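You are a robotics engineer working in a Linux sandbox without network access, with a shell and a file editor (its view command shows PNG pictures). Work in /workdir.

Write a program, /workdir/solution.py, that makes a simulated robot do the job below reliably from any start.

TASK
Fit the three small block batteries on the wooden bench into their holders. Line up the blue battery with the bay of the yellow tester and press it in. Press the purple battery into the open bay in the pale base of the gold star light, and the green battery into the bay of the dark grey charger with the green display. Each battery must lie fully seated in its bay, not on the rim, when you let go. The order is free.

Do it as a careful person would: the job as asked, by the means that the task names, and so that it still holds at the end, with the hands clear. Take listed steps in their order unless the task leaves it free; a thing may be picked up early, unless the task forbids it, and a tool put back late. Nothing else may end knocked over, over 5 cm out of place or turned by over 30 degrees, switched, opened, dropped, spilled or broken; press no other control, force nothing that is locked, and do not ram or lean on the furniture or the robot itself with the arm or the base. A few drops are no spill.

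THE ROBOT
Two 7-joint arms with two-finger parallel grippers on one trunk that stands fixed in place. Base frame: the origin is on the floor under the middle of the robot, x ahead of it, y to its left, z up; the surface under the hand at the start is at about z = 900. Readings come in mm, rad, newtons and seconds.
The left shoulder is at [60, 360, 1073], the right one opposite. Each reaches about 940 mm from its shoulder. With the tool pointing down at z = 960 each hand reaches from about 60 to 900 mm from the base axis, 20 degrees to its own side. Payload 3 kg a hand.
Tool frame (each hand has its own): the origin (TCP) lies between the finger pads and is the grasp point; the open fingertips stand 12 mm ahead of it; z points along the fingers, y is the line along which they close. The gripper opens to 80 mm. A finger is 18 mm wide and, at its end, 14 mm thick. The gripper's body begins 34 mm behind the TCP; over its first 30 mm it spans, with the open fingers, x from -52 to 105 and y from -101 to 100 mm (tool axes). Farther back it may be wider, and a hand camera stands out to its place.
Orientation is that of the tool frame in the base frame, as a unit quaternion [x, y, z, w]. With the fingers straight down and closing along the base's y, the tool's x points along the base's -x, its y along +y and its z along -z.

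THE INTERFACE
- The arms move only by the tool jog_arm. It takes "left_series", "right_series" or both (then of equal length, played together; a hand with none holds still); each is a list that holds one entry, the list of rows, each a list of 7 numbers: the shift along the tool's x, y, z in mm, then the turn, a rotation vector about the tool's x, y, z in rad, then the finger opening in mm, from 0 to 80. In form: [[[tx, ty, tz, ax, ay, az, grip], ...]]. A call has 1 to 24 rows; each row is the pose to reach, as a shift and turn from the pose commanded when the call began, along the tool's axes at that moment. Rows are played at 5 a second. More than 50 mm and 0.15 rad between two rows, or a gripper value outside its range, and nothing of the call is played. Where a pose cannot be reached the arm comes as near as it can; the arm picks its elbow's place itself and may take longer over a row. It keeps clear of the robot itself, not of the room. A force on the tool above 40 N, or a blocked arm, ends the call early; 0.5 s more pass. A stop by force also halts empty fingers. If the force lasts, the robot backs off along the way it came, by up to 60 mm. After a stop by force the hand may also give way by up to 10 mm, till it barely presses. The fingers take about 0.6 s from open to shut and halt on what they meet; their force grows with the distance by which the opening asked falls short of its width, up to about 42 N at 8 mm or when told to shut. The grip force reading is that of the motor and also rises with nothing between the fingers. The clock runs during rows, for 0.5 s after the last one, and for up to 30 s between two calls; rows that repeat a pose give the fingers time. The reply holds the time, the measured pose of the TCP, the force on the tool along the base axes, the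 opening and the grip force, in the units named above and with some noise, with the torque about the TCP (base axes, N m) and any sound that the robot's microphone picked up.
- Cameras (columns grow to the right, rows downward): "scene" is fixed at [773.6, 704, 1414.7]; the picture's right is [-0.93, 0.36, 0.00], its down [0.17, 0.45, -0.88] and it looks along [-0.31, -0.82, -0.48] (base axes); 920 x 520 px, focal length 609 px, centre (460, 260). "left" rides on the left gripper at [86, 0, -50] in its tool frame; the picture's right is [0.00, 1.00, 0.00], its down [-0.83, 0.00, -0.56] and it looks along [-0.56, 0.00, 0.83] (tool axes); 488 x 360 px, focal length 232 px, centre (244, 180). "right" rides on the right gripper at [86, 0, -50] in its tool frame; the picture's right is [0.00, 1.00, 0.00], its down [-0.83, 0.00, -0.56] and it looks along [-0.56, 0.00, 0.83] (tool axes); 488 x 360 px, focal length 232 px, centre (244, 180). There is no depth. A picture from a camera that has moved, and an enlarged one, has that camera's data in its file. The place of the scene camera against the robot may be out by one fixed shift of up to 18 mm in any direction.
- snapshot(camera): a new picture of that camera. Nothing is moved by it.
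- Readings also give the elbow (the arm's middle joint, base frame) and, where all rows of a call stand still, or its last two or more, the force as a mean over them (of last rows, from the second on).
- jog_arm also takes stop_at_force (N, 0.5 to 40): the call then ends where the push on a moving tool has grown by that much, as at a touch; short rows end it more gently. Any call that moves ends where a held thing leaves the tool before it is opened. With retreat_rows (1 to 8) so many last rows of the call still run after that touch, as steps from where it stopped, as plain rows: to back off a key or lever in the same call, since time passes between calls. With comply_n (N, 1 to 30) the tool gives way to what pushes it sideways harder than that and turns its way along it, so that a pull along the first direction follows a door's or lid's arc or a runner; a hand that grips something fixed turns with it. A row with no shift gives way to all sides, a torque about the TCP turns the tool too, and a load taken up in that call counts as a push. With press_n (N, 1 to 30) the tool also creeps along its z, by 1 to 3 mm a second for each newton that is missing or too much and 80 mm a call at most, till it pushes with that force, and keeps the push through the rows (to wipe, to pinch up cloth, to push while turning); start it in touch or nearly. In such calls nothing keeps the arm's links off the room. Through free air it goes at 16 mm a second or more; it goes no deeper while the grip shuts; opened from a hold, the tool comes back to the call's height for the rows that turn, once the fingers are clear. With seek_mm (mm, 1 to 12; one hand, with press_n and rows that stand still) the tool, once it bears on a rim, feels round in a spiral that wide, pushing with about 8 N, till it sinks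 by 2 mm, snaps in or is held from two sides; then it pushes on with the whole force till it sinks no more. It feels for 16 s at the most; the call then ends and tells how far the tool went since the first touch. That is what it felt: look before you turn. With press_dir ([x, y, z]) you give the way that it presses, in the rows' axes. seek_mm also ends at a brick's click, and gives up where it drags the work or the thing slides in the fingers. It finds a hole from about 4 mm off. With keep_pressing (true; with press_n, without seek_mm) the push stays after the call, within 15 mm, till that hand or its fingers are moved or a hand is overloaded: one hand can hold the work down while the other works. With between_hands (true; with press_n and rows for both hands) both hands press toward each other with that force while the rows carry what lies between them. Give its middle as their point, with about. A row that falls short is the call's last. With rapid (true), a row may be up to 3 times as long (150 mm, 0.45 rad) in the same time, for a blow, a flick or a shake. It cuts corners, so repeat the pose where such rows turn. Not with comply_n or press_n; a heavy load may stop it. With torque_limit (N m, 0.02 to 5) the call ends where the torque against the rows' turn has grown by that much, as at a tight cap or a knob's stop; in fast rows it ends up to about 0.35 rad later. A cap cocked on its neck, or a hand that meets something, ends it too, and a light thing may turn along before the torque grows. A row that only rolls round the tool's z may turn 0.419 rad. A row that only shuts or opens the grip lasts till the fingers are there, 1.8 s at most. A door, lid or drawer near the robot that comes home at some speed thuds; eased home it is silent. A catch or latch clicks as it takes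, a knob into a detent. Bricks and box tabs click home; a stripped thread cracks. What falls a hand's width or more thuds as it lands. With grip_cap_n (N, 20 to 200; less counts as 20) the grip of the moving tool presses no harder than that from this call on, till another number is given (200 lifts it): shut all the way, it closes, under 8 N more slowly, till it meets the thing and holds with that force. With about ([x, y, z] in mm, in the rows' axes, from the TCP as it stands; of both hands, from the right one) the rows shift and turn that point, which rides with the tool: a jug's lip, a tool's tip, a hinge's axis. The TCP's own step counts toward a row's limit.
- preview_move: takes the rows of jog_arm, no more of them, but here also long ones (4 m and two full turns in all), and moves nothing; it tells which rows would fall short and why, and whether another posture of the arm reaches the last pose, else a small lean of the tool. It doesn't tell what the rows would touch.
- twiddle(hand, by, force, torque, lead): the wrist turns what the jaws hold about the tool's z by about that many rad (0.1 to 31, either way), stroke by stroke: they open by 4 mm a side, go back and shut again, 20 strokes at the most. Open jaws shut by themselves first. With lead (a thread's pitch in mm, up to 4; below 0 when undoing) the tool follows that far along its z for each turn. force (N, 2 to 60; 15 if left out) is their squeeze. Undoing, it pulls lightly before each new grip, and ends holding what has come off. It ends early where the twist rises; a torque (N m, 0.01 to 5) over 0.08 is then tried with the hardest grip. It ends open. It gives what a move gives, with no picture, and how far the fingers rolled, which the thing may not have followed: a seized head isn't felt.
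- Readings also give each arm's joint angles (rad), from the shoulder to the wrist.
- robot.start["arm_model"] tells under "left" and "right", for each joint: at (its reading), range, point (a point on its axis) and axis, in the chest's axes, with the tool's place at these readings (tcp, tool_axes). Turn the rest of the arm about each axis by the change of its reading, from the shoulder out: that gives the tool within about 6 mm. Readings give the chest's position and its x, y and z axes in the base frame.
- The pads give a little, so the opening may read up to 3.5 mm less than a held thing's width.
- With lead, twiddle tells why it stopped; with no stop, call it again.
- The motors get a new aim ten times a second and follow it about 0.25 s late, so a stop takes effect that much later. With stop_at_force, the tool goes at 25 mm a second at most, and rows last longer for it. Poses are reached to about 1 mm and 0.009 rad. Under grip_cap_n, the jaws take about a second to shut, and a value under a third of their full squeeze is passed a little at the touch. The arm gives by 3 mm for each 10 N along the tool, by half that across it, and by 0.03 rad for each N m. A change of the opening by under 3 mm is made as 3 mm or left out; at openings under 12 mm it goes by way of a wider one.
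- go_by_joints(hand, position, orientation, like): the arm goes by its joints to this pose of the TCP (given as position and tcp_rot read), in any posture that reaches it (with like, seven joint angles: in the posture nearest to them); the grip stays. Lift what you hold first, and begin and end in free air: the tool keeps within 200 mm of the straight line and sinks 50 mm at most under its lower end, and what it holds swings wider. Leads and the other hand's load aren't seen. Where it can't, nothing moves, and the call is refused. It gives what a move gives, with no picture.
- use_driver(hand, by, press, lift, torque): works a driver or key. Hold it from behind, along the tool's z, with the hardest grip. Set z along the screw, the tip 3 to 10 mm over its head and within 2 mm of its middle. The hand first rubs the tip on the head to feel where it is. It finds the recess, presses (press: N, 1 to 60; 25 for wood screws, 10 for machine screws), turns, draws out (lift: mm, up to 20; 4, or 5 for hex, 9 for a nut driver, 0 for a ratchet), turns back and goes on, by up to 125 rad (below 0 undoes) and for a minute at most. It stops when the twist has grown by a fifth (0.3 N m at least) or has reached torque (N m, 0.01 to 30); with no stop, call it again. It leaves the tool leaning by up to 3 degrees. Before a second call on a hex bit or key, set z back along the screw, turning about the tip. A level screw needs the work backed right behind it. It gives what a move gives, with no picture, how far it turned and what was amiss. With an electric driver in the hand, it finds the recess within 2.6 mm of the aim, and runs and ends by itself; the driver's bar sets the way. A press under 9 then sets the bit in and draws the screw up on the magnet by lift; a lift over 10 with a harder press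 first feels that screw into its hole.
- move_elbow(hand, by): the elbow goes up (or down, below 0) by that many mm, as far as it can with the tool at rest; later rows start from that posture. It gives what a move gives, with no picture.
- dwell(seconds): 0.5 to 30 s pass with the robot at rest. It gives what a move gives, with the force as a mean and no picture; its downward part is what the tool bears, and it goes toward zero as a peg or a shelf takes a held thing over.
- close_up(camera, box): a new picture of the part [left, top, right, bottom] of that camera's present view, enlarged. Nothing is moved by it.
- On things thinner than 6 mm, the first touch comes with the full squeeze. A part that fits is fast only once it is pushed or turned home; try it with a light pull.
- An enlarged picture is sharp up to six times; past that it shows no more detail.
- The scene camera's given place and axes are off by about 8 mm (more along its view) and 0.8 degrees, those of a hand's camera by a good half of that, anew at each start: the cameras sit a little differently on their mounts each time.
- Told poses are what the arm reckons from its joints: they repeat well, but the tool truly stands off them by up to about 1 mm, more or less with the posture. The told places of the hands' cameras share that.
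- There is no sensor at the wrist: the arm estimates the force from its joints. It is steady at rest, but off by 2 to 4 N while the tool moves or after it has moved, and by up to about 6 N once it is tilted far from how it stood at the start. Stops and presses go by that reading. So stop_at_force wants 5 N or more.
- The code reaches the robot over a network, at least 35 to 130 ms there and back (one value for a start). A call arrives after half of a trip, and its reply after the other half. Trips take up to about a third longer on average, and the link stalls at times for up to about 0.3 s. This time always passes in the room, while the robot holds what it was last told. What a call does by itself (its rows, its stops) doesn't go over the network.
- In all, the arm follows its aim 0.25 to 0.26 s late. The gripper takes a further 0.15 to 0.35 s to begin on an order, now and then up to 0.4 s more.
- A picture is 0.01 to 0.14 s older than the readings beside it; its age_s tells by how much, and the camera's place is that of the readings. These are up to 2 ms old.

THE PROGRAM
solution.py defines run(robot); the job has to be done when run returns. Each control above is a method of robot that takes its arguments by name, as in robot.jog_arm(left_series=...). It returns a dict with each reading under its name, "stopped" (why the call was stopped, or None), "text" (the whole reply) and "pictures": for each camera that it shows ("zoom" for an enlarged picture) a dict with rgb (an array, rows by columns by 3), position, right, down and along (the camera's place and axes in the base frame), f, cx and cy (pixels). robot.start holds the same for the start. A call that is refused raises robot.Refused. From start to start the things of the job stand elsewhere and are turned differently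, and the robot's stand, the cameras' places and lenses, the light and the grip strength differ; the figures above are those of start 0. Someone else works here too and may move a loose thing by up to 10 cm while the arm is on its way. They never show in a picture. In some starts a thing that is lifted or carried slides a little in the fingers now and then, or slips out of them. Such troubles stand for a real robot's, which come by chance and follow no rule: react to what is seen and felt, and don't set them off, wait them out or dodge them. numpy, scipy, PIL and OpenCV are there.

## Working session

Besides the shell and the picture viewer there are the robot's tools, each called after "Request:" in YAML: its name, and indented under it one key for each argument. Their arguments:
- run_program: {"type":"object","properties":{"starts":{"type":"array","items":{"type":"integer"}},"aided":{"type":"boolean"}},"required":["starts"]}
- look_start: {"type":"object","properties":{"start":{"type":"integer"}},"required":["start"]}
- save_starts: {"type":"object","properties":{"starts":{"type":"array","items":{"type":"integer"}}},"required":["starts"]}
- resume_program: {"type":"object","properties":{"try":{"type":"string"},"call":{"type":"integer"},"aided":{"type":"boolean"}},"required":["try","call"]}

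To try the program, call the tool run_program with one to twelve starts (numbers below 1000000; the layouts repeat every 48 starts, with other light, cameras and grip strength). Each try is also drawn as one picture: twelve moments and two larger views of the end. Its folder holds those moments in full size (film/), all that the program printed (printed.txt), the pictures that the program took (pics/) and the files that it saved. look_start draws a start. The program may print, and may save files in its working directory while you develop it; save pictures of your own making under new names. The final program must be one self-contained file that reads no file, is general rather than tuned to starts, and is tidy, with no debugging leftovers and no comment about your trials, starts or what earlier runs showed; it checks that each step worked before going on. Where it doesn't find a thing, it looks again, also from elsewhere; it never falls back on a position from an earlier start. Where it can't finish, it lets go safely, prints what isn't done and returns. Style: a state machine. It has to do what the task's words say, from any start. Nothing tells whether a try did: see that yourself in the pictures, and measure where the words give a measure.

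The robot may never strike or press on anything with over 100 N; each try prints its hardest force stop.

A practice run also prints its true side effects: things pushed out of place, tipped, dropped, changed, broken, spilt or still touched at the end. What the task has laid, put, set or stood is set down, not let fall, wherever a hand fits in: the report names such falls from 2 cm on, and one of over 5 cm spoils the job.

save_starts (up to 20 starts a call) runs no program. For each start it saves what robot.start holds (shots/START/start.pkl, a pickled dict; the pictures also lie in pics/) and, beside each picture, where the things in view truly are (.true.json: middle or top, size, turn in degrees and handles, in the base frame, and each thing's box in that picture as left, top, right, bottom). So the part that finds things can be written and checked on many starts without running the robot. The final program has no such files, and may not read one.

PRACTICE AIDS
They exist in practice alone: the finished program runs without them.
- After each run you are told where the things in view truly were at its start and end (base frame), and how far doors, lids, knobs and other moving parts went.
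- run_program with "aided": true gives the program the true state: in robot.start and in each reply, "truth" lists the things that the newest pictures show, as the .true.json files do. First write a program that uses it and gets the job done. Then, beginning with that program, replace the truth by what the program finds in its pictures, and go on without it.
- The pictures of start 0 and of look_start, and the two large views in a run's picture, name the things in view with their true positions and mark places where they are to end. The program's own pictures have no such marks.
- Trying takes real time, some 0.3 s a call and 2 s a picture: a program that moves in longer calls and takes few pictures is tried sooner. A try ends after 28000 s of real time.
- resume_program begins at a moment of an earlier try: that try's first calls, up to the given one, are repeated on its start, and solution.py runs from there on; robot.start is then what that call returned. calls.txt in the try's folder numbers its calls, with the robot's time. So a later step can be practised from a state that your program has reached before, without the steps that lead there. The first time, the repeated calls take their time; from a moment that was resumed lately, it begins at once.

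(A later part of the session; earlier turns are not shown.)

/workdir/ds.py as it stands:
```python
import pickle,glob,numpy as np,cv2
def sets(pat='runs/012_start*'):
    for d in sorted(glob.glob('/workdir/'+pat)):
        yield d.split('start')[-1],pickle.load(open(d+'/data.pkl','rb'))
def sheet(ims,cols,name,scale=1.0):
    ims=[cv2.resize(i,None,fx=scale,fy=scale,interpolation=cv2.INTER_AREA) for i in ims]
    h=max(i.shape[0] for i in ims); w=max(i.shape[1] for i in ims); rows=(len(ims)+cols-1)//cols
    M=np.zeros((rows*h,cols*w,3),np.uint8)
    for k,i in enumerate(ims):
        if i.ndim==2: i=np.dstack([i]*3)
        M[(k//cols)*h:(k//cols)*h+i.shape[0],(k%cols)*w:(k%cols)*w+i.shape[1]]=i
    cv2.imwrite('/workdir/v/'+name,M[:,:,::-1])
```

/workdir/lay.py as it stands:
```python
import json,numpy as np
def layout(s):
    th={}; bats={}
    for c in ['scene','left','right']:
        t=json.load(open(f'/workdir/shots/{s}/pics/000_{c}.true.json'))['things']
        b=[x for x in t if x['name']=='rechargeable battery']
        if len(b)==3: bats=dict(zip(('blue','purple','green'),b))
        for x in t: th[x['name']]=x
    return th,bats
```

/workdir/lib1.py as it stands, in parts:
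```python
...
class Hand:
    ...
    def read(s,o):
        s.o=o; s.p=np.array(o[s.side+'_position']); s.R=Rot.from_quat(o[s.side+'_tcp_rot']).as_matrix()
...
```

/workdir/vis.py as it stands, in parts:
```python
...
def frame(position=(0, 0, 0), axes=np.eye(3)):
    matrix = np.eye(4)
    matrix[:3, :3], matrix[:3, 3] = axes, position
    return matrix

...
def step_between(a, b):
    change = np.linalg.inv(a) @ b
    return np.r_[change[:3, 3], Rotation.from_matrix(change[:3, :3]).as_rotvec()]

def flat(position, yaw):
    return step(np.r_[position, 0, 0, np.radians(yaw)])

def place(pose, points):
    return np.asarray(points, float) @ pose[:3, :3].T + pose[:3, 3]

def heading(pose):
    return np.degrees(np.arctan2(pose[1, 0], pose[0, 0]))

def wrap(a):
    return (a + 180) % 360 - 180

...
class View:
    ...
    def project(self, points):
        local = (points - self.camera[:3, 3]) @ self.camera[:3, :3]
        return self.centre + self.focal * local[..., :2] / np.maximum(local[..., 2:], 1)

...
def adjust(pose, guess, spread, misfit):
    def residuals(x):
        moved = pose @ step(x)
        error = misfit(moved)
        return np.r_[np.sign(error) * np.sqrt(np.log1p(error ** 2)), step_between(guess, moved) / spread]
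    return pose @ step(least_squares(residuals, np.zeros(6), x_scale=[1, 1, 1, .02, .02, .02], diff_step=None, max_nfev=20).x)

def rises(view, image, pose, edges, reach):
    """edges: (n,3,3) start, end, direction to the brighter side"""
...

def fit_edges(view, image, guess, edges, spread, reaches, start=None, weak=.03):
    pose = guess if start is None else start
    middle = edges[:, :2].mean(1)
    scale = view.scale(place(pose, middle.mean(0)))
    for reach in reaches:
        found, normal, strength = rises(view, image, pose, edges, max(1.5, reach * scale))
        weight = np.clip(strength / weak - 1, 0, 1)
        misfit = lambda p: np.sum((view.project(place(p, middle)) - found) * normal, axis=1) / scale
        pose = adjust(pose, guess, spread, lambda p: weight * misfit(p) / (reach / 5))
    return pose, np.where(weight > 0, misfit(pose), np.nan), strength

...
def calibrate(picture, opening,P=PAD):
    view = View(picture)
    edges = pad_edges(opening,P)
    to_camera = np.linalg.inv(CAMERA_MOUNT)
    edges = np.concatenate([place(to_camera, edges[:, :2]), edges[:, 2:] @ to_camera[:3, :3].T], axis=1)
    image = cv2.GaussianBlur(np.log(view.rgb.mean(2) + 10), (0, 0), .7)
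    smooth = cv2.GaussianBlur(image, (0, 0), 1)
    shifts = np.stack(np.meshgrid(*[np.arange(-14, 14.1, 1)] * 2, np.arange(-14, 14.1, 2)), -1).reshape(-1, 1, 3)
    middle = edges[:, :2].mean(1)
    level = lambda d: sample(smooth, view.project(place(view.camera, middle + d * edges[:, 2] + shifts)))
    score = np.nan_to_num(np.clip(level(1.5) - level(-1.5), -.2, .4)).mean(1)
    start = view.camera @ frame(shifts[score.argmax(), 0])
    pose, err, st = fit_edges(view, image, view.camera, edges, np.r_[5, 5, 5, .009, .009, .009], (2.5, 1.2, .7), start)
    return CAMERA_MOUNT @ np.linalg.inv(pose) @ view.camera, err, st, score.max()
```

View /workdir/v/a.png

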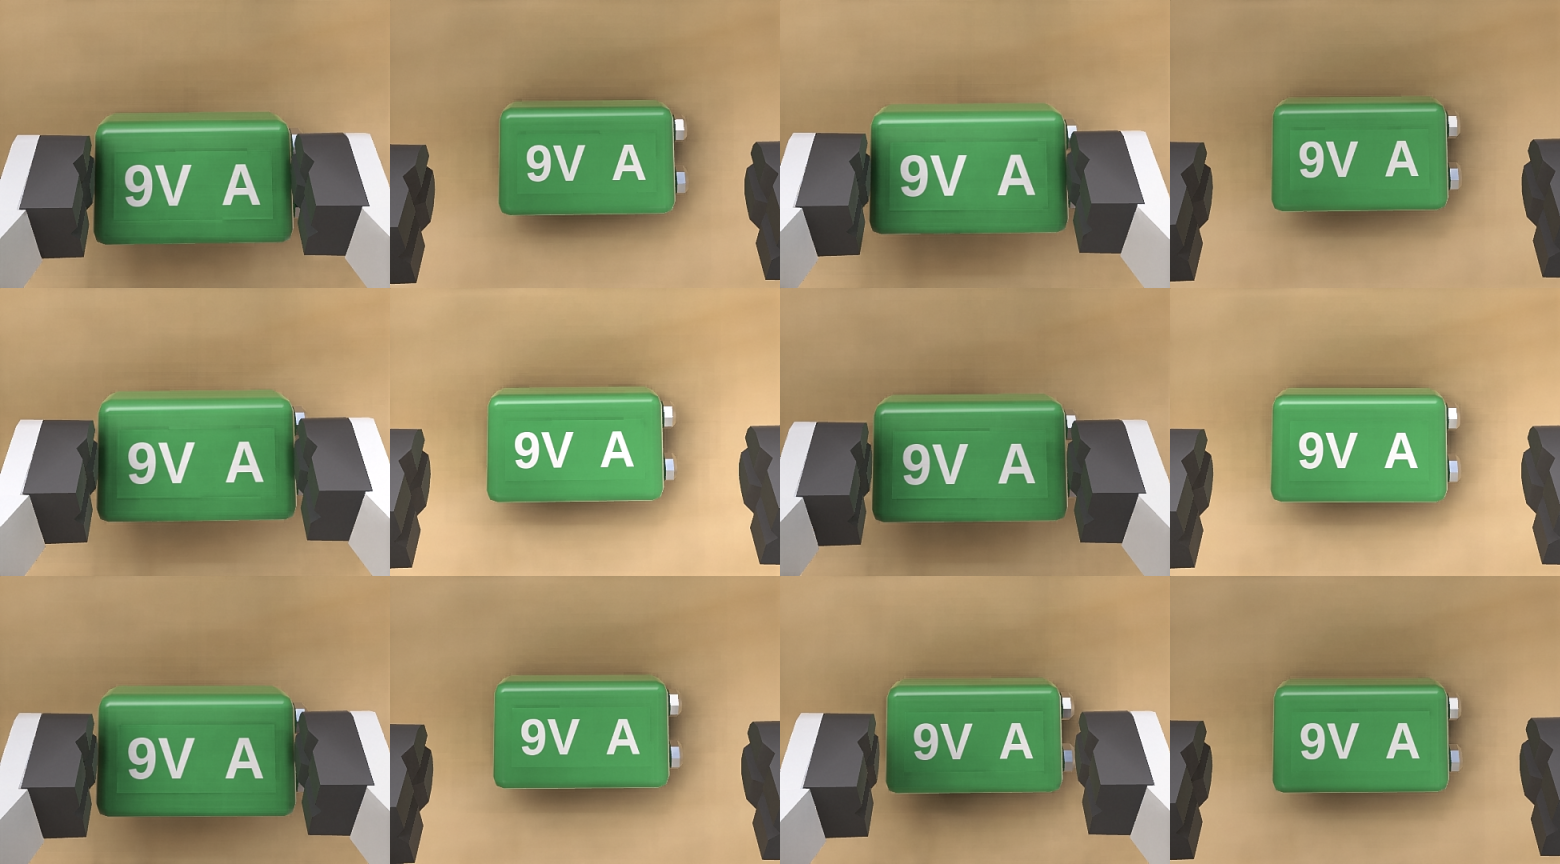

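```bash
cd /workdir && python - <<'E'
s=open('vis.py').read()
a=s.index('def fit_edges'); b=s.index('PAD=')
s=s[:a]+'''def fit_edges(view, image, model, pose, guess, spread, reaches):
    for reach in reaches:
        edges = model(pose)
        middle = edges[:, :2].mean(1)
        scale = view.scale(place(pose, middle.mean(0)))
        reach = max(1.5, reach * scale)
        found, normal, strength = rises(view, image, pose, edges, reach)
        weight = np.clip(strength / .03 - 1, 0, 1)
        misfit = lambda p: np.sum((view.project(place(p, middle)) - found) * normal, axis=1)
        pose = adjust(pose, guess, spread, lambda p: weight * misfit(p) * 4 / reach)
    fit_edges.last=(edges,misfit(pose)/scale,strength)
    return pose, np.mean(weight * (np.abs(misfit(pose)) < reach / 2))

'''+s[b:]
s=s.replace("pose, err, st = fit_edges(view, image, view.camera, edges, np.r_[5, 5, 5, .009, .009, .009], (2.5, 1.2, .7), start)","pose, q = fit_edges(view, image, lambda p: edges, start, view.camera, np.r_[4, 4, 6, .007, .007, .007], (2.5, 1.2, .7))")
s=s.replace("view.camera, err, st, score.max()","view.camera, q")
s+='''
BODY=np.array([44.5,26.5,17.5]); ROUND=[2.0]
HUES=dict(blue=(204,238),purple=(245,310),green=(88,160))
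MIX=dict(blue=(-1,0,1),purple=(0,-1,1),green=(-1,1,0))
def outline(view, pose):
    inner = BODY / 2 - ROUND[0]
    eye = place(np.linalg.inv(pose), view.camera[:3, 3])
    edges = []
    for axis in np.eye(3):
        for signs in ((1, 1), (1, -1), (-1, 1), (-1, -1)):
            corner = np.insert(signs, axis.argmax(), 0)
            out = np.cross(axis, eye - corner * inner)
            out *= np.sign(out @ corner) / np.linalg.norm(out)
            if (out * corner >= 0).all():
                half = inner @ axis
                cuts = np.linspace(-half, half, int(half / 3) + 1)[:, None] * axis + corner * inner + ROUND[0] * out
                if np.linalg.norm(np.diff(view.project(place(pose, cuts[[0, -1]])), axis=0)) > half * view.scale(pose[:3, 3]):
                    edges += [(a, b, -out) for a, b in zip(cuts, cuts[1:])]
    return np.array(edges)

def colour_mask(view, colour):
    hue, saturation, value = cv2.split(cv2.cvtColor(cv2.GaussianBlur(view.rgb, (0, 0), .8) / 255, cv2.COLOR_RGB2HSV))
    low, high = HUES[colour]
    return ((hue > low) & (hue < high) & (saturation > .22) & (saturation * value > .06)).astype(np.uint8)

def plane(view, image, pose, half, pitch):
    xs, ys = (np.arange(-h, h + 1e-6, pitch) for h in half)
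    grid = np.stack(np.broadcast_arrays(xs[None], ys[:, None], 0), -1)
    pixels = view.project(place(pose, grid)).astype(np.float32)
    return cv2.remap(image, pixels[..., 0], pixels[..., 1], cv2.INTER_LINEAR)

def fit_battery(view, colour, guess, spread, reaches=(4,2,1,.7)):
    image = view.rgb @ np.float32(MIX[colour])
    image = cv2.GaussianBlur(image,(0,0),.7) / np.median(image[colour_mask(view, colour) > 0])
    return fit_edges(view, image, lambda p: outline(view, p), guess, guess, spread, reaches)
'''
open('vis.py','w').write(s)
E
cat > t6.py <<'E'
from ds import *
from vis import *
import vis,time
np.set_printoptions(precision=2,suppress=True,linewidth=190)
S=list(sets()); M={}
for s,D in S:
    for p in D['pics']:
        if p['kind']=='survey': M[s,p['side']]=calibrate(p,80)[0]
def run(show=False):
  R={'bat':[],'farbat':[]}; ims=[];tops={}; EE={}
  for s,D in S:
    for p in D['pics']:
        if p['kind'] in R and (s,p['name']) not in(('50','green'),('71','green'),('73','blue')):
            b=D['bats'][p['name']]; g=flat([*b['centre'][:2],908.75],b['yaw'])@frame((-1.5,0,0)); v=View(p,M[s,p['side']])
            if colour_mask(v,p['name']).sum()<3000: continue
            q,ok=fit_battery(v,p['name'],g,np.r_[20,20,20,.002,.002,.3])
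            if ok<.6: print('poor',s,p['kind'],p['name'],ok); continue
            ray=g[:3,3]-v.camera[:3,3]; d=q[:3,3]-g[:3,3]; depth=d[2]/ray[2]
            lat=v.camera[:3,:3].T@(d-depth*ray)
            R[p['kind']].append([*lat[:2],d[2],100*depth,wrap(heading(q)-b['yaw']),ok])
            e,m,st=fit_edges.last
            for ee,mm in zip(e,m): EE.setdefault((p['kind'],int(np.abs(ee[1]-ee[0]).argmax()),int(np.sign(ee[0,2]))),[]).append(mm)
            tops.setdefault(p['name'],[]).append(plane(v,v.rgb,q@frame((0,0,8.75)),(30,18),.1))
            im=p['rgb'].copy()
            for ee in e: cv2.polylines(im,[(v.project(place(q,ee[:2]))*16).astype(np.int32)],False,(255,0,0),1,cv2.LINE_AA,4)
            ims.append(im[60:300,120:370])
  for k in R: print(k,len(R[k]),np.mean(R[k],0),np.std(R[k],0))
  print({k:round(float(np.median(v)),2) for k,v in sorted(EE.items())})
  if show: sheet(ims[:18],6,'a.png'); sheet([np.mean(t,0).astype(np.uint8)[::-1] for t in tops.values()],3,'b.png',.85)
run(True)
E
python t6.py
```

```text
poor 50 farbat purple 0.3181818
poor 64 farbat blue 0.48996583
poor 69 farbat purple 0.4090909
bat 25 [-0.32 -0.15 -5.72  4.94  0.02  1.  ] [0.52 0.75 0.71 0.53 0.35 0.01]
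farbat 27 [ -0.53  -0.05 -16.75   5.29   0.07   0.87] [1.22 1.26 5.58 1.72 0.38 0.12]
{('bat', 0, 1): 0.0, ('bat', 1, -1): 0.0, ('bat', 1, 1): -0.01, ('bat', 2, -1): -0.0, ('bat', 2, 0): -0.01, ('farbat', 0, -1): -0.06, ('farbat', 0, 1): -0.04, ('farbat', 1, -1): 0.06, ('farbat', 1, 1): 0.08, ('farbat', 2, -1): 0.03, ('farbat', 2, 0): 0.03}
```

View /workdir/v/a.png

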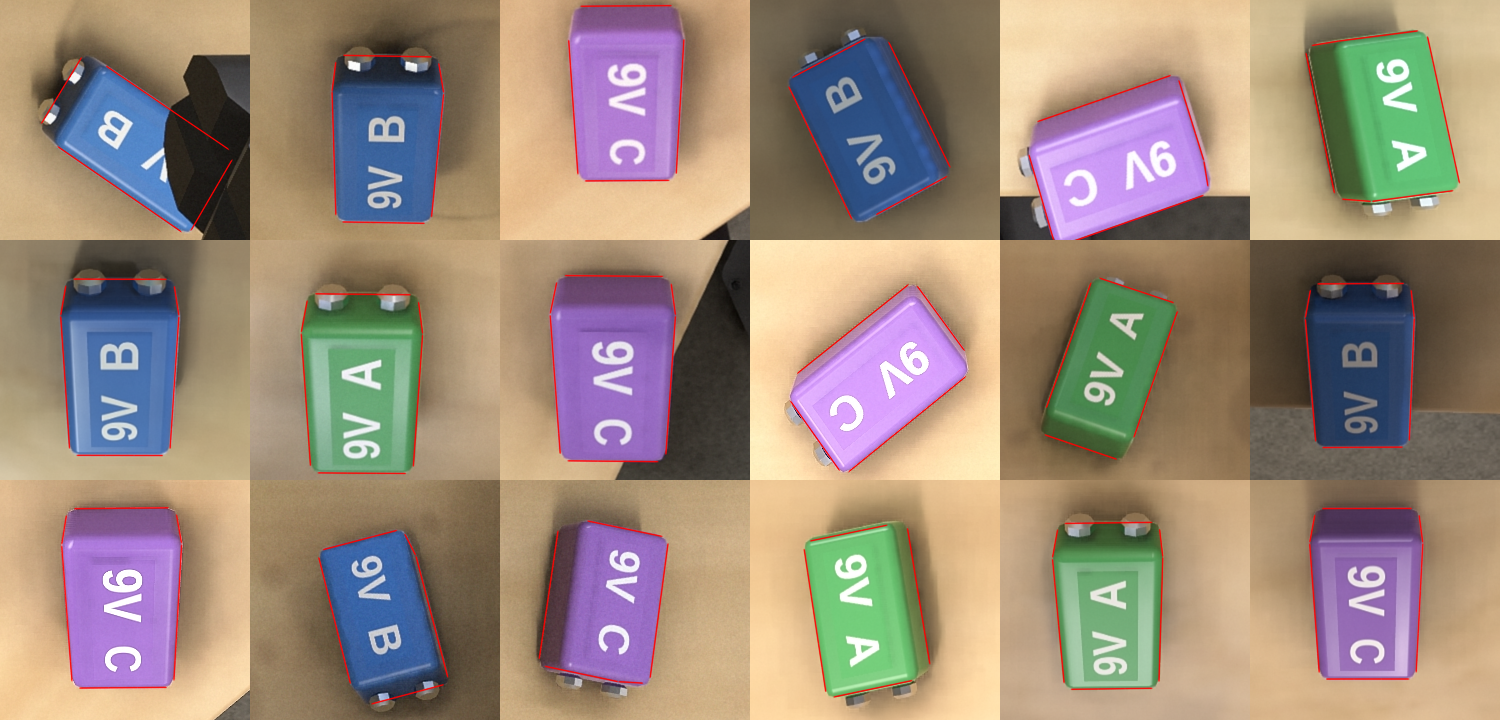

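View /workdir/v/b.png

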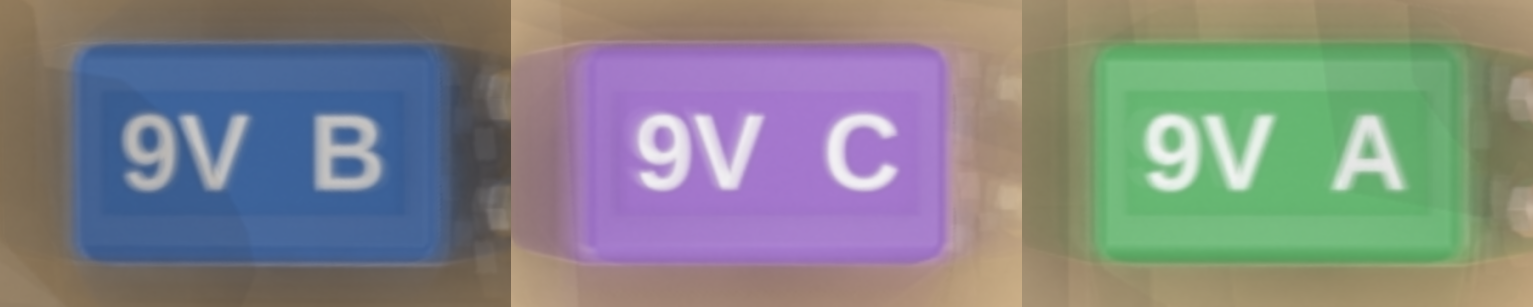

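```bash
cd /workdir && cat > t7.py <<'E'
exec(open('t6.py').read().split('def run')[0])
obs=[]
for s,D in S:
    for p in D['pics']:
        if p['kind'] in('bat','farbat') and (s,p['name']) not in(('50','green'),('71','green'),('73','blue')):
            b=D['bats'][p['name']]; g=flat([*b['centre'][:2],908.75],b['yaw'])@frame((-1.5,0,0)); v=View(p,M[s,p['side']])
            if colour_mask(v,p['name']).sum()<3000: continue
            q,ok=fit_battery(v,p['name'],g,np.r_[20,20,20,.002,.002,.3])
            if ok>.85: obs.append((v,p['name'],g,p['kind']))
print(len(obs), b)
dims=np.array([42.5,25.2,16.7,2.])
for it in range(3):
    vis.BODY[:]=dims[:3]; vis.ROUND[0]=dims[3]; A=[];B=[];off=[]
    for v,c,g,k in obs:
        g=g.copy(); g[2,3]=900+dims[2]/2
        q,ok=fit_battery(v,c,g,np.r_[20,20,.3,.002,.002,.3])
        e,m,st=fit_edges.last; out=-e[:,2]; mid=e[:,:2].mean(1)
        off.append(step_between(g,q)[:2])
        J=np.c_[np.abs(out)/2,1-np.abs(out).sum(1)]; J[:,2]+=out[:,2]/2
        N=np.c_[out[:,:2],np.cross(mid,out)[:,2]]; keep=np.abs(m)<.6
        J,N,m=J[keep],N[keep],m[keep]; Pj=np.eye(len(m))-N@np.linalg.pinv(N); A.append(Pj@J);B.append(Pj@m)
    A=np.vstack(A);B=np.concatenate(B); d=np.linalg.lstsq(A,B,rcond=None)[0]; dims+=d; print(dims,B.std(),np.mean(off,0))
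E
python t7.py
```

```text
40 {'name': 'rechargeable battery', 'centre': [548.0, -91.0, 908.0], 'size': [48.0, 26.0, 17.0], 'yaw': -164.0, 'tilt': 0, 'foot_top_z': [900.0, 917.0]}
[42.71 25.31 16.65  2.13] 0.0922362930936215 [-0.31 -0.  ]
[42.94 25.38 16.57  2.22] 0.08431011295206668 [-0.31 -0.  ]
[43.06 25.42 16.55  2.29] 0.08305330311933708 [-0.3  -0.01]
```

```bash
cd /workdir && sed -i 's/^BODY=.*/BODY=np.array([43.1,25.5,16.5]); ROUND=[2.3]/' vis.py
cat > t8.py <<'E'
exec(open('t6.py').read().split('def run')[0])
ims=[]
for s,D in S[:12:2]:
    for p in D['pics']:
        if p['kind']=='bay':
            b=D['bays'][p['name']]; v=View(p,M[s,p['side']]); g=flat([*b['top'][:2],b['top'][2]+.7+9],b['yaw'])
            im=plane(v,v.rgb,g,(40,26),.16)[::-1]; ims.append((255*(im/255)**.7).astype(np.uint8))
sheet(ims[:15],3,'a.png',.95)
E
python t8.py
```

```text
(no output)
```

View /workdir/v/a.png

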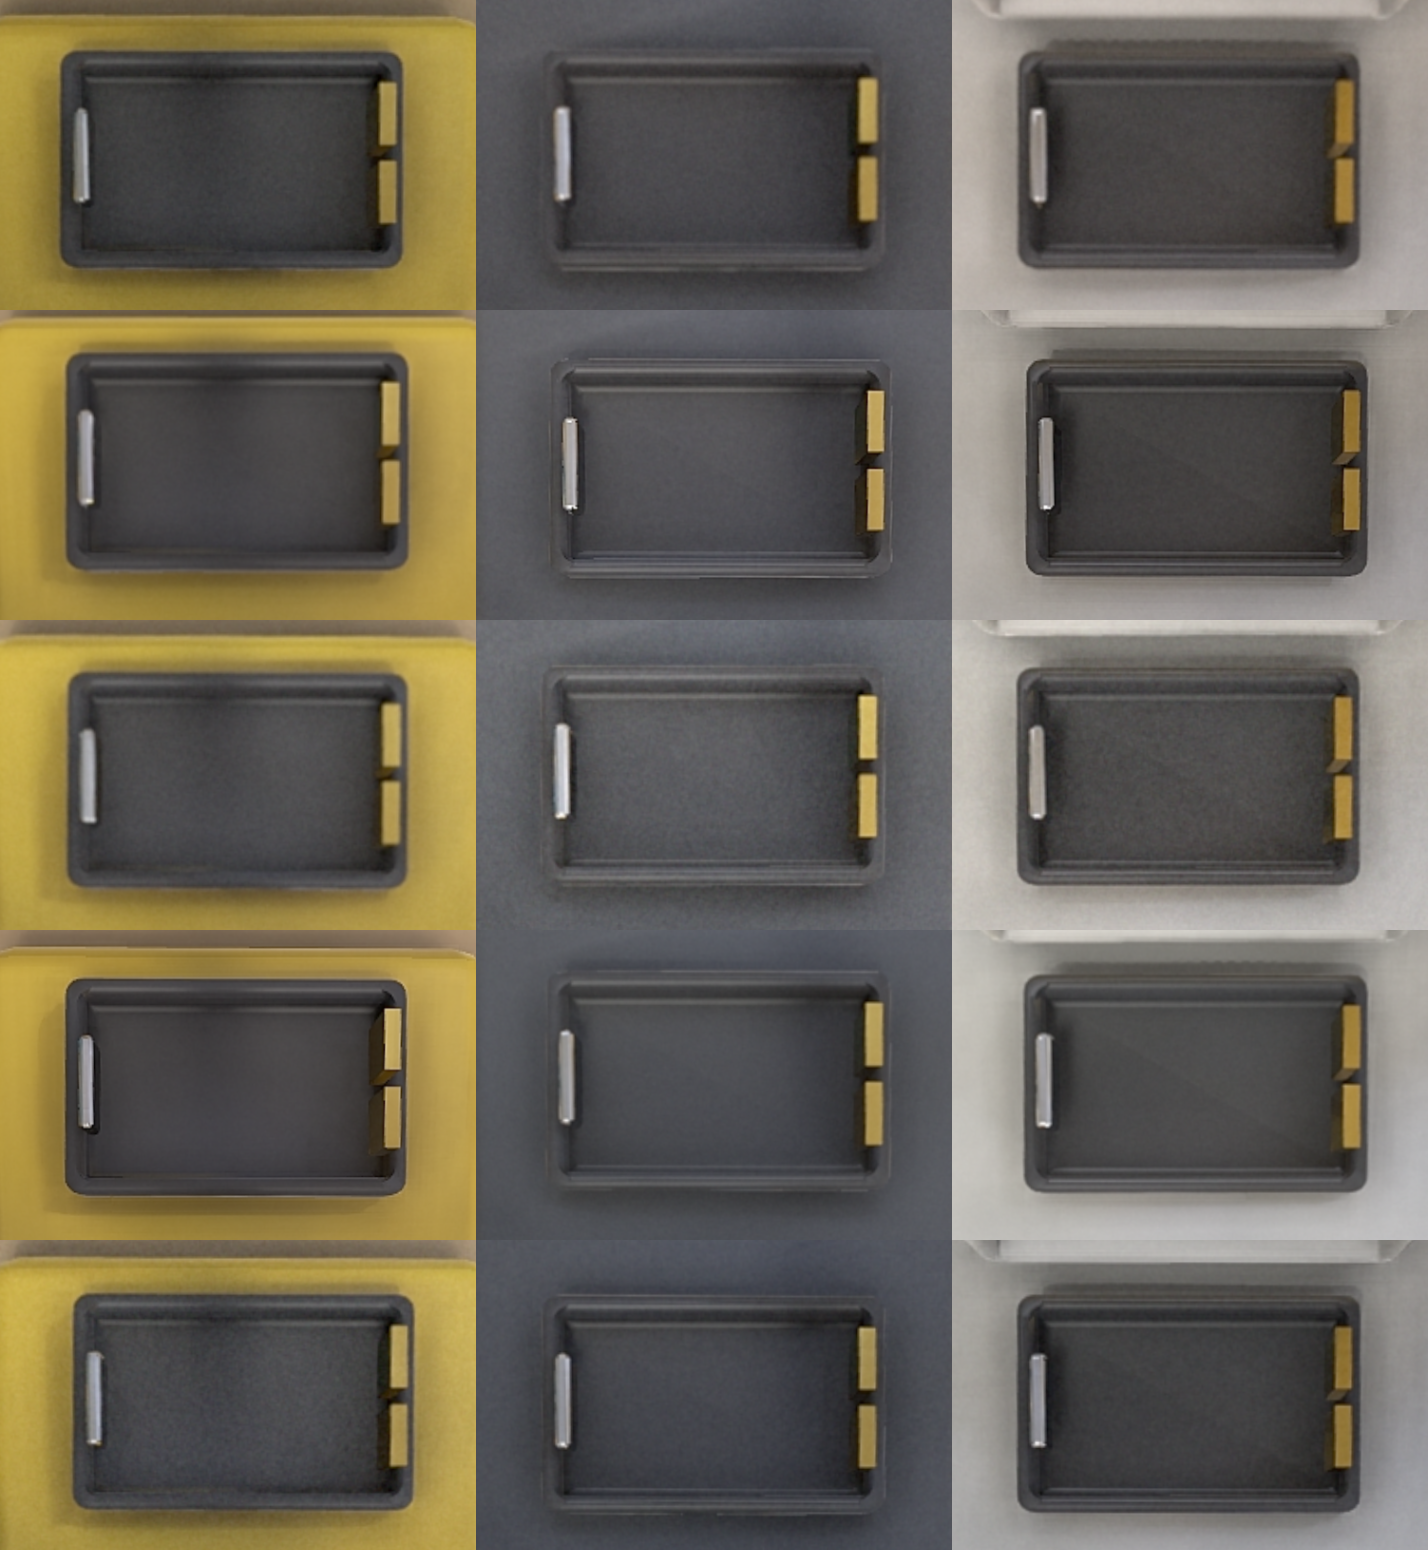

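```bash
cd /workdir && cat > t9.py <<'E'
exec(open('t6.py').read().split('def run')[0])
T={}
for s,D in S:
    for p in D['pics']:
        if p['kind']=='survey':
            for c in (('blue',) if p['side']=='left' else ('green','purple')):
                b=D['bays'][c]; v=View(p,M[s,p['side']]); g=flat([*b['top'][:2],b['top'][2]],b['yaw'])
                T.setdefault(c,[]).append(plane(v,v.rgb,g@frame((35 if c=='purple' else 0,0,0)),(125,150),.5)[::-1])
ims=[]
for c,t in T.items():
    im=np.mean(t,0).astype(np.uint8).copy(); ox=250-(70 if c=='purple' else 0)
    for k in range(-140,161,20):
        cv2.line(im,(ox+2*k,590),(ox+2*k,600),(255,0,0)); cv2.putText(im,str(k),(ox+2*k-12,585),0,.35,(255,0,0)); cv2.line(im,(0,300-2*k),(10,300-2*k),(255,0,0)); cv2.putText(im,str(k),(12,304-2*k),0,.35,(255,0,0))
    ims.append(im); print(c,[im[300-2*y,ox+2*x].tolist() for x,y in((0,0),(-40,0),(0,-50),(0,-91),(-75,-100),(40,-70),(95,-10))])
sheet(ims,3,'a.png')
E
python t9.py; python -c "
from lay import *
th,b=layout(0)
for k,v in th.items(): print(v)"
```

```text
blue [[47, 47, 48], [172, 141, 40], [87, 94, 90], [169, 105, 103], [136, 113, 83], [185, 151, 56], [153, 131, 101]]
green [[48, 47, 49], [50, 47, 45], [72, 129, 87], [129, 106, 75], [108, 92, 68], [71, 73, 77], [159, 132, 95]]
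purple [[45, 43, 44], [170, 165, 158], [129, 116, 102], [162, 135, 99], [186, 157, 115], [140, 115, 83], [55, 55, 57]]
{'name': 'rechargeable battery', 'centre': [501.0, 19.0, 908.0], 'size': [48.0, 26.0, 17.0], 'yaw': -18.0, 'tilt': 0, 'foot_top_z': [900.0, 917.0], 'box': [428, 51, 477, 96]}
{'name': 'battery tester bay', 'top': [803.0, 150.0, 930.0], 'size': [54.0, 32.0], 'yaw': -90.0}
{'name': 'star light battery bay', 'top': [793.0, -345.0, 922.0], 'size': [54.0, 32.0], 'yaw': -90.0}
{'name': 'battery charger bay', 'top': [780.0, -60.0, 932.0], 'size': [54.0, 32.0], 'yaw': -90.0}
{'name': 'battery tester test key', 'centre': [712.0, 150.0, 931.0], 'handles': [[712.0, 150.0, 934.0]], 'moves': 'slides', 'axis': [0.0, 0.0, -1.0], 'now': -0.0, 'shut_open': [0.0, 2.0], 'box': [467, 207, 486, 219]}
{'name': 'star light battery lid', 'centre': [830.0, -345.0, 954.0], 'handles': [[830.0, -345.0, 986.0]], 'moves': 'turns', 'axis': [0.0, 1.0, 0.0], 'pivot': [820.0, -345.0, 924.0], 'now': 85.0, 'shut_open': [0.0, 85.0], 'box': [165, 255, 210, 292]}
{'name': 'star marquee light', 'centre': [828.0, -380.0, 1075.0], 'size': [285.0, 160.0, 350.0], 'yaw': -90.0, 'tilt': 0, 'foot_top_z': [900.0, 1250.0], 'box': [112, 220, 227, 360]}
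{'name': 'battery charger', 'centre': [760.0, -60.0, 922.0], 'size': [100.0, 120.0, 44.0], 'yaw': -90.0, 'tilt': 0, 'foot_top_z': [900.0, 944.0], 'box': [309, 200, 380, 254]}
{'name': 'hire bench second drawer', 'centre': [651.0, -193.0, 797.0], 'handles': [[456.0, -193.0, 815.0]], 'moves': 'slides', 'axis': [-1.0, 0.0, 0.0], 'now': 0.0, 'shut_open': [0.0, 320.0], 'box': [231, 28, 317, 45]}
{'name': 'battery tester', 'centre': [758.0, 150.0, 921.0], 'size': [100.0, 150.0, 42.0], 'yaw': -90.0, 'tilt': 0, 'foot_top_z': [900.0, 942.0], 'box': [411, 191, 488, 258]}
{'name': 'star marquee light power switch', 'centre': [783.0, -440.0, 923.0], 'handles': [[783.0, -440.0, 926.0]], 'moves': 'slides', 'axis': [0.0, 0.0, -1.0], 'now': -0.0, 'shut_open': [0.0, 2.0], 'box': [131, 238, 143, 247]}
```

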